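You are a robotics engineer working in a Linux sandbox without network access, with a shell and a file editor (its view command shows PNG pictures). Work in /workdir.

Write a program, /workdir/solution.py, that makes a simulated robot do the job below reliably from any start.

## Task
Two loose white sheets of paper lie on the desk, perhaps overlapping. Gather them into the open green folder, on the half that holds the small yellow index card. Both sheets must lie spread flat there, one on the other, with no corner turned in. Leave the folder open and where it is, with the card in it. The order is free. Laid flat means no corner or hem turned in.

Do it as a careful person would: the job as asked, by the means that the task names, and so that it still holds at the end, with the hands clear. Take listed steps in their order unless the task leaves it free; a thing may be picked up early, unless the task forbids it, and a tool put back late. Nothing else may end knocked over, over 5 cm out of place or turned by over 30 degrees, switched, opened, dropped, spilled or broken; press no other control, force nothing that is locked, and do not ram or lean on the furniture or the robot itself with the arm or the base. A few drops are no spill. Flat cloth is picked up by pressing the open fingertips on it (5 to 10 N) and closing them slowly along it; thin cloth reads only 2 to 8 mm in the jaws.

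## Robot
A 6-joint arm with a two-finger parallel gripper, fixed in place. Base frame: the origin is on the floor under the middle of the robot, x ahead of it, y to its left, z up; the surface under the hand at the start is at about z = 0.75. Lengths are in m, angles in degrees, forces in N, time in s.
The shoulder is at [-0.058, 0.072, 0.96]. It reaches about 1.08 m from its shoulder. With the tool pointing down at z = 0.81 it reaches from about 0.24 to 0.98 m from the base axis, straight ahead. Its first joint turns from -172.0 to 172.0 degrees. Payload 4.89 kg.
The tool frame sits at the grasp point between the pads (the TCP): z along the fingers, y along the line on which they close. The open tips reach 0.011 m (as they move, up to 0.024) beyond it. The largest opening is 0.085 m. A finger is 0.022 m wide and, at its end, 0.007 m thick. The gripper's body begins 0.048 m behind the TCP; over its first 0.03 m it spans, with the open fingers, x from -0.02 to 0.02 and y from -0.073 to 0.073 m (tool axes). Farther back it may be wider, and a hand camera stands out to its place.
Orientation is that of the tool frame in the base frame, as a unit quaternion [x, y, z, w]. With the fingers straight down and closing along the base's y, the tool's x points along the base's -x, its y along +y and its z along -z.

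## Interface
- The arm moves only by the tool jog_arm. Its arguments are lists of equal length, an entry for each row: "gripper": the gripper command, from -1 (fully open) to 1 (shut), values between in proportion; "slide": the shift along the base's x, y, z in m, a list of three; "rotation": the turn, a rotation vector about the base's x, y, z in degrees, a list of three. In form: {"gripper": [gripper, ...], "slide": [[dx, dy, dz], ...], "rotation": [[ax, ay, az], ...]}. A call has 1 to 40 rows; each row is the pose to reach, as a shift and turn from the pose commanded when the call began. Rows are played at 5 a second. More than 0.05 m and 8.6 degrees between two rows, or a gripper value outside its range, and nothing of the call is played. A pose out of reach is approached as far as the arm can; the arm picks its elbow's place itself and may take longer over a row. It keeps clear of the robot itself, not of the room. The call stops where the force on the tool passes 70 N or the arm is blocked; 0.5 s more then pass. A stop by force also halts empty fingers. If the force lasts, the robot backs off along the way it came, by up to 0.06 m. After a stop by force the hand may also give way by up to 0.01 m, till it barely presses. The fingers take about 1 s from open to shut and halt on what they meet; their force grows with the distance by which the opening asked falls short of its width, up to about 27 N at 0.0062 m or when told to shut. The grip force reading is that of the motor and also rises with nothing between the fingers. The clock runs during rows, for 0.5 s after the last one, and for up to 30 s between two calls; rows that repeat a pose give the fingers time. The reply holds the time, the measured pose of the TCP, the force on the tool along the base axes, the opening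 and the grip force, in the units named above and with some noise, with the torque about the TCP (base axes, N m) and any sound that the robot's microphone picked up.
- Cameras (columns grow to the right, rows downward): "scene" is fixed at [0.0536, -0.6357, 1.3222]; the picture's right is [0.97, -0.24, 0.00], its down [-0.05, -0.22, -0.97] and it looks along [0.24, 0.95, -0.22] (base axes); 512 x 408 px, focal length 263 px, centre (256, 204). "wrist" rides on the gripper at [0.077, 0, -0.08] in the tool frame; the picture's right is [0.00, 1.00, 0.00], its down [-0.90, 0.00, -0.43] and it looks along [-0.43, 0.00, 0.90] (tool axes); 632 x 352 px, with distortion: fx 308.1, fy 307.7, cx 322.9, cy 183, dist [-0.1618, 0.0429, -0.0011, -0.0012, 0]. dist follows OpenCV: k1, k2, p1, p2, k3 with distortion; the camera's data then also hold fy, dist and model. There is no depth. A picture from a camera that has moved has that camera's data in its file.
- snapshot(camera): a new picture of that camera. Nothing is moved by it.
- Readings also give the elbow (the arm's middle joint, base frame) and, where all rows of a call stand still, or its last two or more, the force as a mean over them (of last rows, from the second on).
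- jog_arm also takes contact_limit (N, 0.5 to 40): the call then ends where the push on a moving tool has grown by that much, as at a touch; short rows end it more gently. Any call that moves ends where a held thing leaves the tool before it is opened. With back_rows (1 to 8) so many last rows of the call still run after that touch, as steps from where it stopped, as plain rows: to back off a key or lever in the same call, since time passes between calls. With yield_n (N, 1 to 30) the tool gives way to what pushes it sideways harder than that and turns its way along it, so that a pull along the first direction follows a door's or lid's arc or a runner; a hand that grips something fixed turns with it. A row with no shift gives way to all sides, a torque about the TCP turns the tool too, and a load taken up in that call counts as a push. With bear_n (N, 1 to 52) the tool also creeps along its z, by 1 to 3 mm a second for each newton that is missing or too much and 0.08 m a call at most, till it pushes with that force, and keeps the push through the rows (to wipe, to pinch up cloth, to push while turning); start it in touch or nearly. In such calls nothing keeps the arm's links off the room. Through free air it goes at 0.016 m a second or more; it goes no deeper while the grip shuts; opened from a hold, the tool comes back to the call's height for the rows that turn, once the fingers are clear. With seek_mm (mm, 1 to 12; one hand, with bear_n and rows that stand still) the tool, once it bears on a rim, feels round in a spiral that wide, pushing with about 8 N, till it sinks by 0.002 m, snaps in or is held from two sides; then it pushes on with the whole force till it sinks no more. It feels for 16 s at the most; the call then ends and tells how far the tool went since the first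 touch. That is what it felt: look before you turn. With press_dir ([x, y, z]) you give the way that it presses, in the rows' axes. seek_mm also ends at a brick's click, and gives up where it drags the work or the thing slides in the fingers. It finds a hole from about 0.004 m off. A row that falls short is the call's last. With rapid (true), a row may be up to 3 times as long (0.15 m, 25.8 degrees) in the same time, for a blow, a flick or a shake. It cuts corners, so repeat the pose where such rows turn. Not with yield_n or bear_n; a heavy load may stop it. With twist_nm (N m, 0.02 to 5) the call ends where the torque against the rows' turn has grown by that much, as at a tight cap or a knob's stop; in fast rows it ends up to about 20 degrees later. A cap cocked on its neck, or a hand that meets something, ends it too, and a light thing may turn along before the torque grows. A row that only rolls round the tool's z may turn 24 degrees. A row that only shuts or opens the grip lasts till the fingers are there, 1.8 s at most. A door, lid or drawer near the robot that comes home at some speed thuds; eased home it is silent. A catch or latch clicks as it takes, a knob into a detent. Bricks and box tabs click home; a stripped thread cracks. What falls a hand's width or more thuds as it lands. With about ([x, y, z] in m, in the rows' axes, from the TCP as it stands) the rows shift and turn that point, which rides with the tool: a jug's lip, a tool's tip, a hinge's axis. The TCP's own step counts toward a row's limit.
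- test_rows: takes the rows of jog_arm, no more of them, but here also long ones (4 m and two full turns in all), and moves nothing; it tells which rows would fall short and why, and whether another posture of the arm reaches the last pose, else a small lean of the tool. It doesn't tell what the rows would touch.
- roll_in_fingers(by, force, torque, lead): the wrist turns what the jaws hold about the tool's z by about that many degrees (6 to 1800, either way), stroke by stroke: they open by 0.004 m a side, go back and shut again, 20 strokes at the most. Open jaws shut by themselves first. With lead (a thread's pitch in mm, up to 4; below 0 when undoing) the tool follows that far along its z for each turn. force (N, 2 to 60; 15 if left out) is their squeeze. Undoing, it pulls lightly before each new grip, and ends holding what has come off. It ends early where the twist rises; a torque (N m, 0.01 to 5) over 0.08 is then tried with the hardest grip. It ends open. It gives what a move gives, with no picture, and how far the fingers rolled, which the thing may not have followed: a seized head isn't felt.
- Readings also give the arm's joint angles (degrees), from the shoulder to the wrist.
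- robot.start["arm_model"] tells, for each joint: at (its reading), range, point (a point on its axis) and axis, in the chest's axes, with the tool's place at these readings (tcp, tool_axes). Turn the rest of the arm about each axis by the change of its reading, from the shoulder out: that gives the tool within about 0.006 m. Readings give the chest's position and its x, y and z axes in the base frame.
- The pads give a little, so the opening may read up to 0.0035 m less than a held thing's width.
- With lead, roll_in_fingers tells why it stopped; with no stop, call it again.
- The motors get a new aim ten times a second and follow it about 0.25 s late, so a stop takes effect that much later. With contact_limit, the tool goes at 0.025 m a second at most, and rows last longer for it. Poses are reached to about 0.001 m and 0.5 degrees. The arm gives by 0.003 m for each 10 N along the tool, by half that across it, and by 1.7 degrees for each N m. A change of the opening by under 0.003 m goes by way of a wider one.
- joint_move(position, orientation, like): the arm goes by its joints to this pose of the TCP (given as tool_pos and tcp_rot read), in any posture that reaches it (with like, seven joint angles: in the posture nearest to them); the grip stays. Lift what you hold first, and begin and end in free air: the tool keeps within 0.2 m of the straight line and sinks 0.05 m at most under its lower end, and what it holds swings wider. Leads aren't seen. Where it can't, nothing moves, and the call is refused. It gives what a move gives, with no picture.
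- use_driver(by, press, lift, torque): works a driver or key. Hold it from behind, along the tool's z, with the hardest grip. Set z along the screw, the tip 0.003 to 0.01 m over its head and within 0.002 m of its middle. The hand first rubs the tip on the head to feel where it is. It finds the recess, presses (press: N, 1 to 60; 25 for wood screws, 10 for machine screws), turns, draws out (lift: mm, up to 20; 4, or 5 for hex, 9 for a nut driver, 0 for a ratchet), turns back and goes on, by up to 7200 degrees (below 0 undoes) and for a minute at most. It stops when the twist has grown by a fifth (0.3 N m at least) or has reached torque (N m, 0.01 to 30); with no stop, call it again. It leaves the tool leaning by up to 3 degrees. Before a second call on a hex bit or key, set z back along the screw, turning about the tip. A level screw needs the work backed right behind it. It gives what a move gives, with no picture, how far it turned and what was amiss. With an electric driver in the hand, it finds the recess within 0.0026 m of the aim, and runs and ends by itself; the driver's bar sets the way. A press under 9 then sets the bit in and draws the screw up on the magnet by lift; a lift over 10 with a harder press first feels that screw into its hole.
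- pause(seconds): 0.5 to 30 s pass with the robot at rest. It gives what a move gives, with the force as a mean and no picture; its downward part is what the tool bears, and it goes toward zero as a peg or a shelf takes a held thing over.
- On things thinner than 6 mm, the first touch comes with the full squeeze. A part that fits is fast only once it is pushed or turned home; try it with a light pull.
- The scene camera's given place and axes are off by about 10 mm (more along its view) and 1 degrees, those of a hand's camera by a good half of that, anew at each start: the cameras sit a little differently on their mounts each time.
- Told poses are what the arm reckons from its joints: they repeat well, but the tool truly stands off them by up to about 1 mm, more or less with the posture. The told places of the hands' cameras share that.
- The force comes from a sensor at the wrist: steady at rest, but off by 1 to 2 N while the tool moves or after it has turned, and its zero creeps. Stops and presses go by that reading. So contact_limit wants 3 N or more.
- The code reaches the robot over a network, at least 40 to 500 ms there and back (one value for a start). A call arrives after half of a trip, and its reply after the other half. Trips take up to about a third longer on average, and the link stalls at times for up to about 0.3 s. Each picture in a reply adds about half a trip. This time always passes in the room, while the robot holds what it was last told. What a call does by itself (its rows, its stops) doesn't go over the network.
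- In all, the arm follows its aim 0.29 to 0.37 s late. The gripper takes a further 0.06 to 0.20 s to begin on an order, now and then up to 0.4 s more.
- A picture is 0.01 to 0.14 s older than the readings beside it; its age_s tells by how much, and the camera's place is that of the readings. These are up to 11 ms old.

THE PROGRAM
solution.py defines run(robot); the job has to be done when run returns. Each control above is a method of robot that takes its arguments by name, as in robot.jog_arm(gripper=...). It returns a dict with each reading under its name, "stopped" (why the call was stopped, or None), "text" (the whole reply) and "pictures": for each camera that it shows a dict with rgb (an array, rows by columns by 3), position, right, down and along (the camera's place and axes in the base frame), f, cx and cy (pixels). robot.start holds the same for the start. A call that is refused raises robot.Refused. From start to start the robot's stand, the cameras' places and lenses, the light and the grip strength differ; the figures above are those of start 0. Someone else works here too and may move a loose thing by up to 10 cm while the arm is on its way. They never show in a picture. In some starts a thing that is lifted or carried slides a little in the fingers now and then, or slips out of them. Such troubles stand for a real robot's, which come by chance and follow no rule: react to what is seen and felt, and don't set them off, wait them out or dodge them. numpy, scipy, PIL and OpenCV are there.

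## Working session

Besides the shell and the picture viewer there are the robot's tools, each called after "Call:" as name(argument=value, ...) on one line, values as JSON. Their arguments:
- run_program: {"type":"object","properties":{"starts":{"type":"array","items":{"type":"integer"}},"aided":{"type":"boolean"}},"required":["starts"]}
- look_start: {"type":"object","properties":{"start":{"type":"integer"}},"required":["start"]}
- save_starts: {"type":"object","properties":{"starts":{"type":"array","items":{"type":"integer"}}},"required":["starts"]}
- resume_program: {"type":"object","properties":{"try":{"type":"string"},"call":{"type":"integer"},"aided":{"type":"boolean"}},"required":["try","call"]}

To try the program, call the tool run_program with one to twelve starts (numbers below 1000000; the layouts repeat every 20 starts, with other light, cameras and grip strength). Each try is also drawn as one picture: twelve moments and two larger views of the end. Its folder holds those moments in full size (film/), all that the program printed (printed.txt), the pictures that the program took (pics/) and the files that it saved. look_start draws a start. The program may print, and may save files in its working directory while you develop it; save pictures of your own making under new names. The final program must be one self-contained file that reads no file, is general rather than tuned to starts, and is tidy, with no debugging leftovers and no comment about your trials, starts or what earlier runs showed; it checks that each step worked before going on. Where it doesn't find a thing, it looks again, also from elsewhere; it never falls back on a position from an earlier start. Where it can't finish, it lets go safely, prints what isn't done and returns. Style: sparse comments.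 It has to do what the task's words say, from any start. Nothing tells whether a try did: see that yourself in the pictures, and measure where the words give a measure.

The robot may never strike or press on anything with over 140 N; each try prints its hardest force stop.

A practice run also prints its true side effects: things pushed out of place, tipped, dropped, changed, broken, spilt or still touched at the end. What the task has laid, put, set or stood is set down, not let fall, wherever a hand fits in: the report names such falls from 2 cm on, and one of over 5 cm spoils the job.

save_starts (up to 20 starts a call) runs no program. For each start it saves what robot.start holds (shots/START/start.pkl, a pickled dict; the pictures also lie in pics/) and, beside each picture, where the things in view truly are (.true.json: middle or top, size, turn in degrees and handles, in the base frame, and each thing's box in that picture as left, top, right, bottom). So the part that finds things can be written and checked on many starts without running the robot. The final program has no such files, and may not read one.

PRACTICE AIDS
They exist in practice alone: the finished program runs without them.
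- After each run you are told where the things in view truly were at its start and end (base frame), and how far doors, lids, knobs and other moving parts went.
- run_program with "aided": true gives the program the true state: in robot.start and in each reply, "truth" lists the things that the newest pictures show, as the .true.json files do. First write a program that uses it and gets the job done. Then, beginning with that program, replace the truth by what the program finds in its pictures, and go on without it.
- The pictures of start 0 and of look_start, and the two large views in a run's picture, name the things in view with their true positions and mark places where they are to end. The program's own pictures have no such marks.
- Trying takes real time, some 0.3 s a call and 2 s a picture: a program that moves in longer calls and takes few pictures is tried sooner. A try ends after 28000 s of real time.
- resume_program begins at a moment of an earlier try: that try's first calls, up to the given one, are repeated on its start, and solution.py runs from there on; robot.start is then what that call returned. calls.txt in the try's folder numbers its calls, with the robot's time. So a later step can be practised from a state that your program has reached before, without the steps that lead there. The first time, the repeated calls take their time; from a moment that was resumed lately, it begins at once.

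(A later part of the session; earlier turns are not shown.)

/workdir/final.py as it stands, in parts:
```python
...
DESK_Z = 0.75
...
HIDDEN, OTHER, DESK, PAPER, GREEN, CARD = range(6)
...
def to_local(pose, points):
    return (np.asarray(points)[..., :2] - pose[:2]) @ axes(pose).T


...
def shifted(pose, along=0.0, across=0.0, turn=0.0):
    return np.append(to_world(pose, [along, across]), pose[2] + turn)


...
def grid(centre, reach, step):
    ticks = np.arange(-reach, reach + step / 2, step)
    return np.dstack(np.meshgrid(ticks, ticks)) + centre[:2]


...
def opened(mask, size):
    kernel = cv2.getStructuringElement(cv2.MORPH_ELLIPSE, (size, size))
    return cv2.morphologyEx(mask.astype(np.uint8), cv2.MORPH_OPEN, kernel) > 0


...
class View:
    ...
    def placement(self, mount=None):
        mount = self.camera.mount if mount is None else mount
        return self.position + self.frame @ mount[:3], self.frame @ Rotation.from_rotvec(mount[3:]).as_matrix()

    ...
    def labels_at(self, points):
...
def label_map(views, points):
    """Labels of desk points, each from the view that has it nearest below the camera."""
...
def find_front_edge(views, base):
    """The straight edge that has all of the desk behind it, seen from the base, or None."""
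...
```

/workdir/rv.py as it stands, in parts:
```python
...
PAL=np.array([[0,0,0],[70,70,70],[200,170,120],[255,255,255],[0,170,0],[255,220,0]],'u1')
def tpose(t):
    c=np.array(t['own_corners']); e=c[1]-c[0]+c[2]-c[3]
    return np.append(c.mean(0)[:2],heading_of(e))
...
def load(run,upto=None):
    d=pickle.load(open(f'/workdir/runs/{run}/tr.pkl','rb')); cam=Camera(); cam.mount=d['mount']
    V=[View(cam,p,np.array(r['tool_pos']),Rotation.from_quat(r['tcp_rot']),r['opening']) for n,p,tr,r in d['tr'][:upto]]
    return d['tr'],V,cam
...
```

View /workdir/runs/015_start22/film.png

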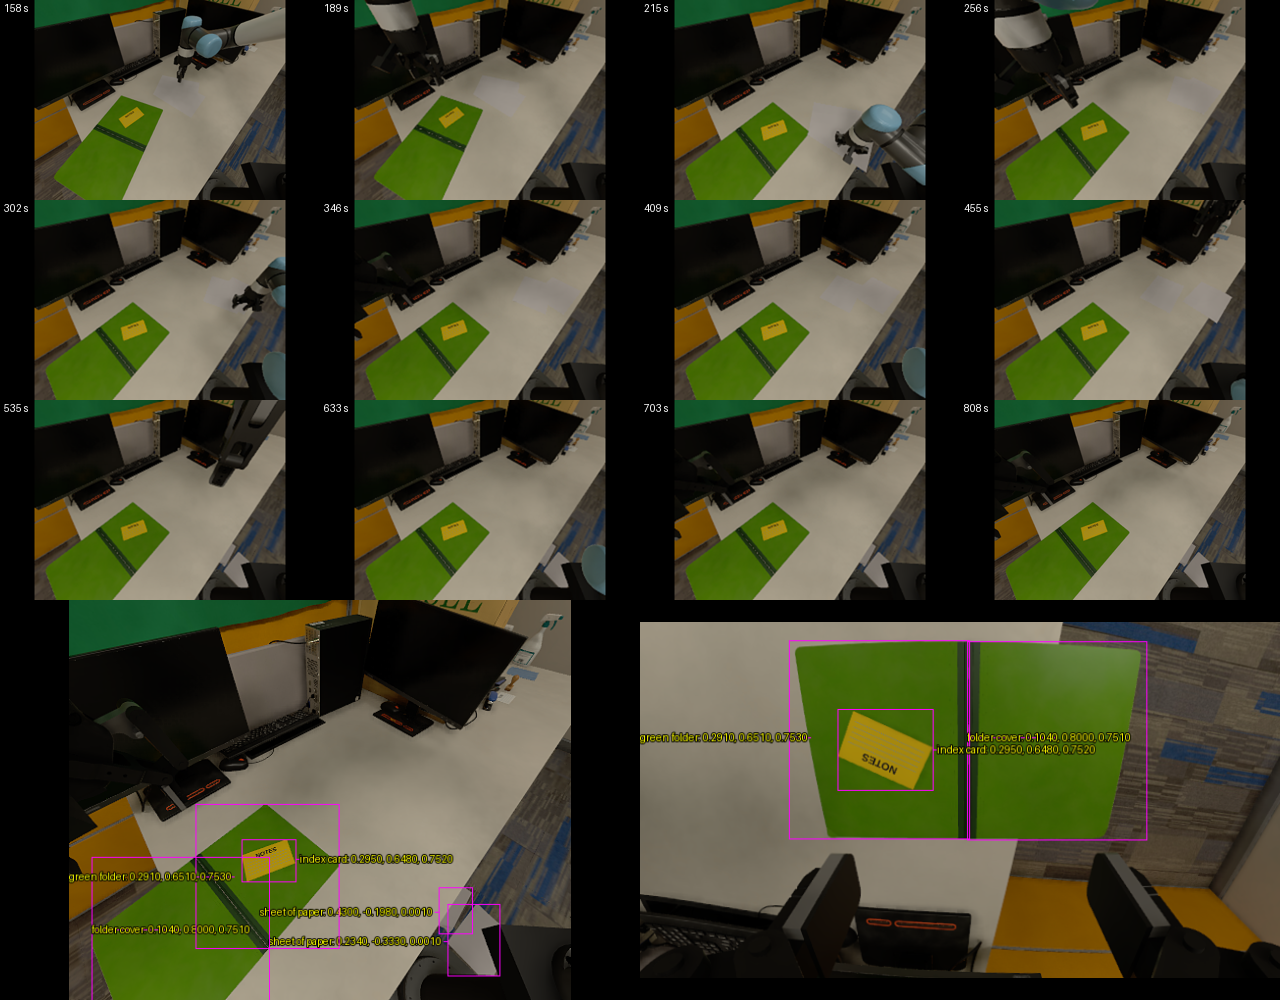

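```bash
cd /workdir && python3 - <<'EOF'
import pickle,json,glob
d=pickle.load(open('runs/015_start22/tr.pkl','rb'))
last=None
for k,(n,p,tr,r) in enumerate(d['tr']):
    for t in tr:
        if 'right monitor' in t['name'] and 'key' not in t['name']:
            s=json.dumps({a:b for a,b in t.items() if a not in('box',)})
            if s!=last: print(k,n,r['tool_pos'],s[:400])
            last=s
names=set(t['name'] for n,p,tr,r in d['tr'] for t in tr); print(names)
EOF
grep "^    #" runs/015_start22/log.txt | head -130 | cut -c1-120
```

```text
8 22 [0.7461, -0.0144, 0.9296] {"name": "right monitor cord", "centre": [1.017, -0.101, 0.795], "corners": [[1.18, -0.175, 0.802], [0.925, 0.054, 0.916], [0.925, 0.054, 0.916], [1.106, -0.22, 0.759]], "top_z": 0.918}
8 22 [0.7461, -0.0144, 0.9296] {"name": "right monitor screen", "centre": [1.003, 0.157, 1.001], "handles": [[1.191, 0.339, 1.02], [0.802, -0.012, 1.001]], "moves": "turns", "axis": [0.67, -0.74, 0.0], "pivot": [1.004, 0.155, 1.011], "now": 2.1, "shut_open": [0.0, 12.0]}
8 22 [0.7461, -0.0144, 0.9296] {"name": "right monitor", "centre": [1.026, 0.15, 0.922], "size": [0.236, 0.178, 0.345], "yaw": -138.0, "tilt": 0, "foot_top_z": [0.75, 1.095]}
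23 93 [0.6044, -0.0146, 0.9301] {"name": "right monitor screen", "centre": [1.004, 0.157, 1.0], "handles": [[1.189, 0.339, 1.033], [0.803, -0.012, 0.986]], "moves": "turns", "axis": [0.67, -0.74, 0.0], "pivot": [1.004, 0.155, 1.01], "now": 5.2, "shut_open": [0.0, 12.0]}
23 93 [0.6044, -0.0146, 0.9301] {"name": "right monitor cord", "centre": [1.019, -0.101, 0.793], "corners": [[1.18, -0.175, 0.802], [0.929, 0.057, 0.908], [0.929, 0.057, 0.908], [1.106, -0.22, 0.759]], "top_z": 0.91}
31 124 [0.6431, 0.2553, 0.93] {"name": "right monitor screen", "centre": [1.004, 0.157, 1.0], "handles": [[1.189, 0.339, 1.033], [0.803, -0.012, 0.986]], "moves": "turns", "axis": [0.67, -0.74, 0.0], "pivot": [1.004, 0.155, 1.01], "now": 5.2, "shut_open": [0.0, 12.0]}
31 124 [0.6431, 0.2553, 0.93] {"name": "right monitor", "centre": [1.026, 0.15, 0.922], "size": [0.236, 0.178, 0.345], "yaw": -138.0, "tilt": 0, "foot_top_z": [0.75, 1.095]}
33 136 [0.641, 0.0283, 0.9301] {"name": "right monitor screen", "centre": [1.004, 0.157, 1.0], "handles": [[1.189, 0.339, 1.033], [0.803, -0.012, 0.986]], "moves": "turns", "axis": [0.67, -0.74, 0.0], "pivot": [1.004, 0.155, 1.01], "now": 5.2, "shut_open": [0.0, 12.0]}
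33 136 [0.641, 0.0283, 0.9301] {"name": "right monitor cord", "centre": [1.019, -0.101, 0.793], "corners": [[1.18, -0.175, 0.802], [0.929, 0.057, 0.908], [0.929, 0.057, 0.908], [1.106, -0.22, 0.759]], "top_z": 0.91}
33 136 [0.641, 0.0283, 0.9301] {"name": "right monitor", "centre": [1.026, 0.15, 0.922], "size": [0.236, 0.178, 0.345], "yaw": -138.0, "tilt": 0, "foot_top_z": [0.75, 1.095]}
42 163 [0.6268, 0.0555, 1.2001] {"name": "right monitor screen", "centre": [1.004, 0.157, 1.0], "handles": [[1.189, 0.339, 1.033], [0.803, -0.012, 0.986]], "moves": "turns", "axis": [0.67, -0.74, 0.0], "pivot": [1.004, 0.155, 1.01], "now": 5.2, "shut_open": [0.0, 12.0]}
{'right monitor brighter key', 'folder cover', 'right monitor cord', 'open folder', 'green folder', 'left monitor screen', 'right monitor screen', 'right mouse right button', 'right monitor dimmer key', 'right mouse cord', 'right monitor', 'right computer mouse', 'paper clip', 'left monitor dimmer key', 'mouse cord plug', 'sheet of paper', 'right monitor power key', 'index card'}
    #1 t=235.6 14 [0.5588, -0.043, 1.2005] F [0.6, -0.4, 0.5] op 0.0852 j [-20, -1, 0, 82, 81, 90, -16]    
    #3 t=239.2 14 [0.4924, 0.2503, 1.1997] F [1.1, 0.3, 0.9] op 0.0852 j [14, -1, 0, 82, 81, 90, -16]    
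    #5 t=242.8 14 [0.2703, 0.4539, 1.2001] F [1.6, 0.2, 1.6] op 0.0852 j [50, -1, 0, 82, 82, 90, -15]    
    #7 t=246.4 14 [-0.0274, 0.4919, 1.1996] F [2.2, 0.1, 1.7] op 0.0852 j [84, -1, 0, 82, 81, 90, -16]    
    #10 t=250.7 16 [0.1547, 0.6782, 1.1302] F [0.8, 0.1, 0.9] op 0.0852 j [71, 25, 0, 61, 86, 90, 19]    
    #13 t=255.6 20 [0.2594, 0.6683, 1.0702] F [0.1, 0.0, 0.1] op 0.0852 j [62, 27, 0, 67, 94, 90, 101]    
    #16 t=261.1 20 [0.1586, 0.6826, 1.1297] F [1.6, -0.3, 1.8] op 0.0852 j [71, 26, 0, 60, 86, 90, 19]    
    #19 t=266.9 25 [0.5492, 0.0475, 1.1501] F [0.4, 0.7, 0.5] op 0.0852 j [-10, -2, 0, 91, 88, 90, -16]    
    #21 t=270.4 12 [0.7461, -0.0144, 0.9296] F [-2.5, -1.6, 0.5] op 0.0524 j [-13, 30, 0, 84, 115, 90, -22]    
    #23 t=272.8 8 [0.7465, -0.0135, 0.7907] F [0.9, 0.4, 0.8] op 0.0524 j [-12, 40, 0, 89, 129, 90, -22]    
    #24 t=274.9 8 [0.7471, -0.0135, 0.771] F [0.5, -0.2, 1.5] op 0.0524 j [-12, 42, 0, 90, 132, 90, -22] {'contact_limit
    #25 t=276.1 3 [0.7466, -0.0136, 0.7708] F [-0.6, 0.1, 6.5] op 0.0528 j [-12, 42, 0, 90, 132, 90, -23] {'bear_n': 6} 
    #26 t=279.0 11 [0.7437, -0.0008, 0.7627] F [0.6, -0.9, 5.0] op 0.0812 j [-11, 42, 0, 91, 133, 90, -21] {'bear_n': 6}
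    #27 t=280.6 5 [0.7431, -0.0008, 0.7829] F [-0.4, -0.1, -0.2] op 0.0808 j [-11, 40, 0, 91, 131, 90, -22]    
    #28 t=282.3 5 [0.7432, -0.0008, 0.8779] F [-0.3, 0.5, 0.3] op 0.0808 j [-11, 33, 0, 87, 120, 90, -22]    
    #30 t=286.0 15 [0.4497, 0.3866, 1.0124] F [0.5, -0.3, 0.3] op 0.082 j [31, 8, 0, 101, 109, 90, -2]    
    #31 t=289.7 15 [0.158, 0.6831, 1.1282] F [0.4, -0.6, 0.8] op 0.0848 j [71, 26, 0, 60, 85, 90, 19]    
    #34 t=296.0 27 [0.542, -0.0184, 1.1499] F [-0.1, -0.7, -0.2] op 0.0848 j [-18, -4, 0, 93, 89, 90, -16]    
    #36 t=299.4 12 [0.4532, 0.0459, 0.9297] F [-0.5, 0.3, -0.3] op 0.0524 j [-13, -8, 0, 130, 122, 90, -3]    
    #38 t=301.8 8 [0.4534, 0.0447, 0.7898] F [-1.1, 0.1, 0.2] op 0.0524 j [-14, 12, 0, 140, 152, 90, -3]    
    #39 t=303.7 7 [0.454, 0.0455, 0.7715] F [0.4, 0.1, 0.9] op 0.0524 j [-13, 15, 0, 141, 156, 90, -3] {'contact_limit':
    #40 t=305.0 3 [0.4537, 0.0453, 0.7713] F [0.9, -0.3, 5.0] op 0.0524 j [-13, 15, 0, 141, 156, 90, -3] {'bear_n': 6}  
    #41 t=307.8 11 [0.4556, 0.0591, 0.7634] F [0.1, -0.4, 5.1] op 0.0804 j [-11, 17, 0, 140, 157, 90, -1] {'bear_n': 6} 
    #42 t=309.5 5 [0.4552, 0.0595, 0.7834] F [0.5, -0.7, -0.8] op 0.08 j [-11, 13, 0, 140, 153, 90, -1]    
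    #43 t=311.2 5 [0.455, 0.0594, 0.8782] F [0.7, -0.2, -0.9] op 0.08 j [-11, -2, 0, 134, 132, 90, -1]    
    #45 t=317.1 26 [0.1585, 0.6833, 1.128] F [2.2, 0.0, 0.0] op 0.0852 j [71, 26, 0, 60, 85, 90, 19]    
    #48 t=323.4 27 [0.5413, -0.0189, 1.1502] F [0.4, 0.2, -0.7] op 0.0852 j [-19, -4, 0, 93, 89, 90, -16]    
    #50 t=326.7 12 [0.4627, 0.0545, 0.9297] F [0.6, 0.2, -0.2] op 0.0244 j [-11, -6, 0, 129, 122, 90, -22]    
    #52 t=329.1 8 [0.4626, 0.0551, 0.7904] F [1.1, 0.1, -0.4] op 0.0244 j [-11, 13, 0, 138, 151, 90, -22]    
    #53 t=331.1 8 [0.4634, 0.0542, 0.7745] F [-0.6, 0.1, 0.3] op 0.0244 j [-12, 16, 0, 139, 154, 90, -21] {'contact_limi
    #54 t=332.3 3 [0.4636, 0.0541, 0.7744] F [-0.5, 1.0, 6.9] op 0.0244 j [-12, 16, 0, 139, 154, 90, -21] {'bear_n': 6} 
    #55 t=336.8 19 [0.4572, 0.0821, 0.7633] F [0.8, -0.1, 4.3] op 0.0804 j [-8, 18, 0, 139, 157, 90, -18] {'bear_n': 6} 
    #56 t=338.4 5 [0.4571, 0.0819, 0.7836] F [0.3, 0.2, -0.3] op 0.08 j [-8, 14, 0, 139, 152, 90, -18]    
    #57 t=340.1 5 [0.4569, 0.0824, 0.8789] F [0.4, -0.3, -0.1] op 0.08 j [-8, -1, 0, 133, 132, 90, -18]    
    #59 t=345.6 24 [0.1583, 0.6824, 1.1284] F [0.4, 0.0, 0.8] op 0.084 j [71, 26, 0, 60, 86, 90, 19]    
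    #62 t=352.0 27 [0.5415, -0.0164, 1.1501] F [0.1, 0.2, -0.3] op 0.084 j [-18, -4, 0, 93, 89, 90, -16]    
    #64 t=355.4 12 [0.4874, 0.0829, 0.9302] F [0.1, 0.6, 0.0] op 0.0236 j [-7, -2, 0, 125, 123, 90, -17]    
    #66 t=357.8 8 [0.488, 0.0826, 0.7903] F [0.2, -0.3, 0.1] op 0.0236 j [-7, 16, 0, 134, 149, 90, -17]    
    #67 t=359.7 8 [0.4876, 0.0817, 0.7744] F [0.0, 1.0, 2.5] op 0.0236 j [-7, 18, 0, 134, 152, 90, -17] {'contact_limit'
    #68 t=360.9 3 [0.4878, 0.0818, 0.7744] F [0.3, 0.5, 2.5] op 0.0236 j [-7, 18, 0, 134, 152, 90, -18] {'bear_n': 6}   
    #69 t=365.4 19 [0.4828, 0.1109, 0.7633] F [0.2, -1.4, 5.6] op 0.0804 j [-3, 20, 0, 134, 154, 90, -13] {'bear_n': 6} 
    #70 t=367.1 5 [0.4823, 0.1105, 0.7833] F [0.1, -0.1, -0.5] op 0.08 j [-3, 17, 0, 134, 150, 90, -13]    
    #71 t=368.7 5 [0.4817, 0.1109, 0.8782] F [0.0, 0.6, -0.1] op 0.08 j [-3, 3, 0, 129, 132, 90, -13]    
    #73 t=374.2 24 [0.1578, 0.6824, 1.1282] F [1.0, -0.3, 0.4] op 0.084 j [71, 26, 0, 60, 86, 90, 19]    
    #76 t=380.5 27 [0.5408, -0.0157, 1.1495] F [-0.1, 0.1, -0.5] op 0.084 j [-18, -4, 0, 93, 89, 90, -16]    
    #78 t=384.0 12 [0.5229, 0.1168, 0.9302] F [-0.6, 0.5, -0.1] op 0.038 j [-2, 4, 0, 119, 123, 90, 8]    
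    #80 t=386.4 8 [0.5223, 0.1167, 0.7905] F [-0.7, 0.1, -0.6] op 0.038 j [-2, 20, 0, 127, 147, 90, 8]    
    #81 t=388.3 8 [0.5222, 0.1166, 0.7734] F [0.3, -0.1, 0.4] op 0.038 j [-2, 22, 0, 128, 150, 90, 8] {'contact_limit': 
    #82 t=389.6 3 [0.5225, 0.1166, 0.7733] F [-1.5, 0.4, 7.9] op 0.038 j [-2, 22, 0, 128, 150, 90, 8] {'bear_n': 6}   
    #83 t=393.3 15 [0.5268, 0.1367, 0.7633] F [-0.5, -0.6, 6.0] op 0.0808 j [0, 24, 0, 126, 151, 90, 10] {'bear_n': 6}  
    #84 t=394.9 5 [0.5259, 0.137, 0.7825] F [0.0, 0.0, -0.3] op 0.0804 j [0, 22, 0, 126, 148, 90, 10]    
    #85 t=396.6 5 [0.5255, 0.1371, 0.878] F [0.4, 0.0, -1.0] op 0.0804 j [0, 10, 0, 122, 131, 90, 10]    
    #87 t=402.5 26 [0.1582, 0.6826, 1.1275] F [1.4, 0.2, 0.7] op 0.0844 j [71, 26, 0, 60, 86, 90, 19]    
    #90 t=408.8 27 [0.5404, -0.0138, 1.1498] F [0.9, -0.7, -0.1] op 0.0844 j [-18, -4, 0, 93, 89, 90, -17]    
    #92 t=412.5 14 [0.6044, -0.0146, 0.9301] F [-0.2, 0.4, -0.9] op 0.0424 j [-16, 13, 0, 108, 121, 90, 30]    
    #94 t=414.9 8 [0.6043, -0.0151, 0.7901] F [-0.4, -0.5, -0.5] op 0.0424 j [-16, 26, 0, 116, 142, 90, 30]    
    #95 t=416.9 8 [0.6043, -0.0151, 0.7728] F [0.6, 0.5, 0.2] op 0.0424 j [-16, 28, 0, 116, 144, 90, 30] {'contact_limit
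    #96 t=418.2 3 [0.6046, -0.0152, 0.7726] F [-0.7, 1.3, 7.0] op 0.0424 j [-16, 28, 0, 116, 145, 90, 30] {'bear_n': 6} 
    #97 t=420.4 8 [0.5535, -0.0713, 0.7727] F [1.4, 1.2, 4.6] op 0.0424 j [-24, 24, 0, 124, 148, 90, 21] {'bear_n': 6}  
    #98 t=421.7 3 [0.5525, -0.0713, 0.7824] F [0.4, -0.3, -0.2] op 0.0424 j [-24, 23, 0, 124, 146, 90, 21]    
    #99 t=423.3 5 [0.5527, -0.0713, 0.8777] F [0.4, 0.6, -1.0] op 0.0424 j [-24, 11, 0, 120, 131, 90, 21]    
    #101 t=428.1 20 [0.5292, -0.0945, 1.0477] F [1.3, 0.7, 0.5] op 0.0828 j [-28, -3, 0, 107, 104, 90, -73]    
    #107 t=429.4 1 [0.5293, -0.0945, 1.0476] F [1.5, 0.6, 0.7] op 0.0828 j [-28, -3, 0, 107, 104, 90, -73]    
    #108 t=430.7 3 [0.5293, -0.0946, 1.0476] F [1.3, 0.8, 1.2] op 0.0828 j [-28, -3, 0, 107, 104, 90, -73]    
    #109 t=434.5 16 [0.55, -0.0988, 1.1997] F [1.0, 0.3, 0.2] op 0.0828 j [-27, -1, 0, 83, 82, 90, -16]    
    #111 t=438.1 14 [0.5179, 0.2005, 1.2003] F [1.1, 0.2, 0.7] op 0.0828 j [8, -1, 0, 82, 82, 90, -15]    
    #113 t=441.7 14 [0.32, 0.4267, 1.2001] F [1.8, 0.0, 1.0] op 0.0828 j [43, -1, 0, 82, 81, 90, -16]    
    #115 t=445.3 14 [0.0289, 0.4986, 1.1999] F [2.4, 1.0, 2.0] op 0.0828 j [78, -1, 0, 83, 82, 90, -15]    
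    #118 t=449.4 14 [0.1588, 0.6832, 1.1296] F [1.6, 0.3, 0.8] op 0.0828 j [70, 26, 0, 60, 86, 90, 18]    
    #121 t=454.7 22 [0.5458, 0.1956, 1.1496] F [1.4, 1.0, 0.5] op 0.0828 j [7, 2, 0, 87, 89, 90, -15]    
    #123 t=458.6 14 [0.6431, 0.2553, 0.93] F [1.6, 0.4, 1.1] op 0.0428 j [12, 24, 0, 93, 117, 90, -44]    
    #125 t=461.0 8 [0.6431, 0.2557, 0.7907] F [1.3, 0.4, 1.9] op 0.0428 j [11, 35, 0, 100, 135, 90, -45]    
    #126 t=463.0 8 [0.643, 0.2551, 0.7726] F [0.2, 0.2, 0.6] op 0.0428 j [11, 37, 0, 100, 137, 90, -45] {'contact_limit'
    #127 t=464.2 3 [0.6434, 0.2552, 0.7725] F [-0.5, 0.1, 6.3] op 0.0432 j [11, 37, 0, 100, 137, 90, -45] {'bear_n': 6} 
    #128 t=467.7 14 [0.6844, 0.1198, 0.7725] F [0.4, 2.0, 6.0] op 0.0432 j [-1, 37, 0, 100, 137, 90, -57] {'bear_n': 6} 
    #129 t=471.2 14 [0.6467, 0.0053, 0.7725] F [-1.2, 0.2, 4.3] op 0.0432 j [-13, 32, 0, 109, 141, 90, -58] {'bear_n': 6
    #130 t=472.4 3 [0.6466, 0.0054, 0.7831] F [0.3, 0.3, -0.6] op 0.0428 j [-13, 31, 0, 109, 140, 90, -58]    
    #131 t=474.1 5 [0.646, 0.0052, 0.8782] F [0.4, 0.5, -1.4] op 0.0428 j [-13, 22, 0, 105, 127, 90, -58]    
    #133 t=476.8 10 [0.5785, -0.046, 1.048] F [0.5, 0.3, -0.8] op 0.0852 j [-20, 3, 0, 101, 104, 90, -65]    
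    #135 t=479.3 8 [0.641, 0.0283, 0.9301] F [0.4, -0.2, -1.0] op 0.0428 j [-11, 17, 0, 102, 120, 90, -56]    
    #137 t=481.7 8 [0.6405, 0.0284, 0.7902] F [0.6, 0.2, -0.8] op 0.0428 j [-10, 30, 0, 110, 140, 90, -56]    
    #138 t=483.7 8 [0.6412, 0.0282, 0.7727] F [-0.7, -0.6, 0.6] op 0.0428 j [-10, 32, 0, 110, 142, 90, -56] {'contact_li
    #139 t=484.9 3 [0.6414, 0.0281, 0.7726] F [-2.1, -0.7, 7.0] op 0.0432 j [-10, 32, 0, 110, 142, 90, -56] {'bear_n': 6
    #140 t=487.2 8 [0.5923, -0.0197, 0.7727] F [0.1, 0.8, 5.2] op 0.0432 j [-17, 27, 0, 118, 146, 90, -62] {'bear_n': 6}
    #141 t=488.5 3 [0.5922, -0.0193, 0.7821] F [-0.4, -0.2, -0.7] op 0.0428 j [-17, 26, 0, 118, 144, 90, -62]    
    #142 t=490.1 5 [0.5922, -0.0198, 0.8779] F [-0.7, -0.2, -0.3] op 0.0428 j [-17, 16, 0, 114, 130, 90, -62]    
    #144 t=492.9 10 [0.53, -0.0945, 1.0472] F [-0.6, -0.3, -0.5] op 0.0852 j [-28, -3, 0, 107, 104, 90, -73]    
    #146 t=493.9 1 [0.53, -0.0944, 1.0472] F [-1.1, -0.5, -0.3] op 0.0852 j [-28, -3, 0, 107, 104, 90, -73]    
    #147 t=495.2 3 [0.53, -0.0944, 1.0472] F [-0.4, -0.5, -0.1] op 0.0852 j [-28, -3, 0, 107, 104, 90, -73]    
    #148 t=499.0 16 [0.5504, -0.0983, 1.2002] F [-1.7, -0.3, -1.3] op 0.0852 j [-27, -1, 0, 82, 82, 90, -16]    
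    #150 t=502.6 14 [0.5175, 0.2004, 1.1996] F [-0.2, -0.2, -0.4] op 0.0852 j [8, -1, 0, 82, 82, 90, -16]    
    #152 t=506.2 14 [0.3208, 0.4259, 1.2005] F [-0.1, -0.4, -0.1] op 0.0852 j [43, -1, 0, 82, 81, 90, -16]    
    #154 t=509.9 14 [0.0285, 0.4995, 1.1996] F [0.7, 0.0, 0.8] op 0.0852 j [78, -1, 0, 82, 82, 90, -16]    
    #156 t=512.9 10 [-0.141, 0.5335, 1.2001] F [0.5, 0.0, 1.3] op 0.0852 j [97, 9, 0, 72, 81, 90, -14]    
    #158 t=516.9 16 [0.202, 0.552, 1.2] F [0.0, -0.7, 0.4] op 0.0852 j [62, 9, 0, 72, 81, 90, -13]    
    #160 t=520.9 16 [0.4925, 0.3712, 1.2006] F [-0.7, -0.2, -0.6] op 0.0852 j [27, 9, 0, 72, 80, 90, -14]    
    #162 t=524.9 16 [0.6268, 0.0555, 1.2001] F [-1.5, 0.1, -1.1] op 0.0852 j [-8, 9, 0, 72, 81, 90, -13]    
    #164 t=528.0 10 [0.4993, -0.0257, 1.1999] F [-1.2, 0.1, -1.1] op 0.0852 j [-21, -9, 0, 90, 81, 90, -18]    
    #166 t=531.5 14 [0.4346, 0.2303, 1.1998] F [-0.9, -0.1, -0.6] op 0.0852 j [14, -9, 0, 90, 81, 90, -18]    
    #168 t=535.2 14 [0.2348, 0.4038, 1.1999] F [-0.3, -0.3, 0.2] op 0.0852 j [49, -9, 0, 90, 81, 90, -18]    
    #170 t=538.8 14 [-0.0281, 0.4308, 1.1995] F [0.4, 0.0, 0.5] op 0.0852 j [84, -9, 0, 90, 80, 90, -18]    
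    #173 t=543.3 16 [0.1588, 0.6829, 1.1308] F [-0.5, -0.1, 0.0] op 0.0852 j [71, 26, 0, 60, 86, 90, 19]    
    #176 t=547.4 16 [0.3154, 0.2208, 1.1414] F [-1.1, -0.1, -0.7] op 0.0852 j [17, -25, 0, 110, 84, 90, 11]    
    #177 t=551.0 15 [0.3923, -0.1758, 1.1495] F [-1.8, 0.4, -1.2] op 0.0852 j [-49, -19, 0, 105, 86, 90, -21]    
    #179 t=552.1 1 [0.3922, -0.1758, 1.1495] F [-1.6, 0.3, -1.1] op 0.0852 j [-49, -19, 0, 105, 86, 90, -21]    
    #180 t=553.3 3 [0.3922, -0.1758, 1.1495] F [-1.5, 0.2, -0.8] op 0.0852 j [-49, -19, 0, 105, 86, 90, -21]    
    #181 t=555.6 8 [0.5021, -0.2335, 1.1998] F [-1.4, -0.1, -1.2] op 0.0852 j [-43, -1, 0, 82, 82, 90, -16]    
    #183 t=559.2 14 [0.5555, 0.0624, 1.2006] F [-1.2, -0.9, -0.6] op 0.0852 j [-8, -1, 0, 83, 82, 90, -15]    
    #185 t=562.8 14 [0.4307, 0.3349, 1.2] F [-0.9, -0.2, -0.4] op 0.0852 j [26, -1, 0, 82, 81, 90, -15]    
    #187 t=566.4 14 [0.1715, 0.4875, 1.2] F [0.4, 0.1, -0.2] op 0.0852 j [62, -1, 0, 82, 82, 90, -16]    
    #189 t=569.5 10 [0.0196, 0.5688, 1.1992] F [0.0, -0.3, 0.7] op 0.0852 j [80, 9, 0, 72, 81, 90, -14]    
    #191 t=573.5 16 [0.3521, 0.4884, 1.2002] F [-0.1, 0.3, -0.1] op 0.0852 j [46, 9, 0, 72, 81, 90, -14]    
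    #193 t=577.5 16 [0.5804, 0.2332, 1.2004] F [-0.8, 0.0, -0.9] op 0.0852 j [10, 9, 0, 72, 81, 90, -14]    
    #195 t=581.5 16 [0.6192, -0.1074, 1.1997] F [-1.0, 0.0, -1.3] op 0.0852 j [-25, 9, 0, 72, 81, 90, -14]    
    #197 t=584.6 10 [0.4742, -0.1494, 1.1999] F [-2.1, -0.1, -1.1] op 0.0852 j [-38, -9, 0, 90, 81, 90, -18]    
    #199 t=588.2 14 [0.4841, 0.114, 1.2002] F [-0.3, 0.1, -1.0] op 0.0852 j [-3, -9, 0, 90, 80, 90, -18]    
    #201 t=591.9 14 [0.3418, 0.3382, 1.2002] F [-0.3, -0.3, -0.3] op 0.0852 j [32, -9, 0, 90, 81, 90, -18]    
    #203 t=595.5 14 [0.0972, 0.4382, 1.1998] F [0.0, -0.2, 0.8] op 0.0852 j [67, -10, 0, 90, 81, 90, -18]    
    #206 t=599.6 14 [0.1589, 0.683, 1.1305] F [0.0, -0.6, -0.5] op 0.0852 j [71, 26, 0, 59, 85, 90, 19]    
    #220 t=601.6 1 [0.1589, 0.683, 1.1304] F [0.0, -0.5, -0.3] op 0.0852 j [71, 26, 0, 59, 85, 90, 19]    
    #221 t=602.9 3 [0.1589, 0.683, 1.1304] F [0.0, -0.8, -0.5] op 0.0852 j [71, 26, 0, 59, 85, 90, 19]    
    #222 t=606.0 12 [0.1321, 0.4949, 1.1995] F [0.4, -0.3, 0.2] op 0.0852 j [66, -1, 0, 83, 82, 90, -16]    
    #224 t=609.6 14 [0.403, 0.3643, 1.1998] F [-0.7, 0.7, 0.1] op 0.0852 j [31, -1, 0, 82, 82, 90, -15]    
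    #226 t=613.2 14 [0.5492, 0.1013, 1.2005] F [-1.1, 0.5, -0.6] op 0.0852 j [-4, -1, 0, 82, 81, 90, -16]    
    #228 t=616.2 10 [0.5591, 0.2739, 1.1995] F [-0.6, 0.0, -0.6] op 0.0852 j [15, 9, 0, 72, 81, 90, -14]    
    #230 t=620.2 16 [0.3129, 0.5112, 1.2005] F [-0.1, -0.1, 0.0] op 0.0852 j [50, 9, 0, 72, 81, 90, -14]    
    #232 t=624.2 16 [-0.0263, 0.5631, 1.1998] F [0.4, 0.1, 0.0] op 0.0852 j [85, 9, 0, 72, 81, 90, -14]    
    #234 t=628.8 18 [0.4526, 0.3682, 1.1999] F [-0.5, 0.6, 0.1] op 0.0852 j [29, 4, 0, 77, 82, 90, -14]    
    #235 t=633.0 18 [0.6268, -0.0625, 1.1996] F [-0.7, 0.4, -1.3] op 0.0852 j [-20, 9, 0, 72, 81, 90, -14]    
    #237 t=636.1 10 [0.4842, -0.1157, 1.2009] F [-1.3, -0.2, -1.4] op 0.0852 j [-33, -9, 0, 90, 81, 90, -18]    
```

```bash
cd /workdir && cat > t4.py <<'EOF'
from rv import *
from scipy.spatial import cKDTree
ims=[]
for run,k in (('015_start22',6),('007_start0',5),('011_start21',5)):
    TR,V,cam=load(run,k); base=np.array([.06,0]); edge=find_front_edge(V,base)
    pts=grid(shifted(edge,.35),.7,.015); lab=label_map(V,pts)
    cl=opened(lab==OTHER,2)&(to_local(edge,pts)[...,0]>.03)
    im=PAL[lab].copy(); im[cl]=(255,0,0)
    # tall things: points 0.2 m up that no view sees the desk through
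    thru=np.zeros(lab.shape,bool); seen=thru.copy()
    for v in V:
        pos=v.placement()[0]; H=pos[2]-DESK_Z; q=pos[:2]+(pts-pos[:2])*H/(H-0.15)
        l=v.labels_at(q); thru|=l>=DESK; seen|=(l==OTHER)&(to_local(edge,q)[...,0]>.03)
    im2=PAL[lab].copy(); im2[seen&~thru]=(255,0,255)
    tree=cKDTree(pts[cl]); T=[tpose(t) for t in TR[2][2] if t['name']=='sheet of paper']
    print(run,[round(tree.query(t[:2])[0],3) for t in T],'pick',tree.query(shifted(edge,.13,-.4)[:2])[0].round(3),'hit',tree.query([.746,-.014])[0].round(3))
    ims.append(np.vstack([cv2.resize(i[::-1],None,fx=5,fy=5,interpolation=0) for i in (im,im2)]))
cv2.imwrite('pics/a.png',np.hstack(ims)[...,::-1])
EOF
python3 t4.py
```

```text
Traceback (most recent call last):
  File "/workdir/t4.py", line 16, in <module>
    print(run,[round(tree.query(t[:2])[0],3) for t in T],'pick',tree.query(shifted(edge,.13,-.4)[:2])[0].round(3),'hit',tree.query([.746,-.014])[0].round(3))
                                                                ^^^^^^^^^^^^^^^^^^^^^^^^^^^^^^^^^^^^^^^^^^^^^^
AttributeError: 'float' object has no attribute 'round'
```

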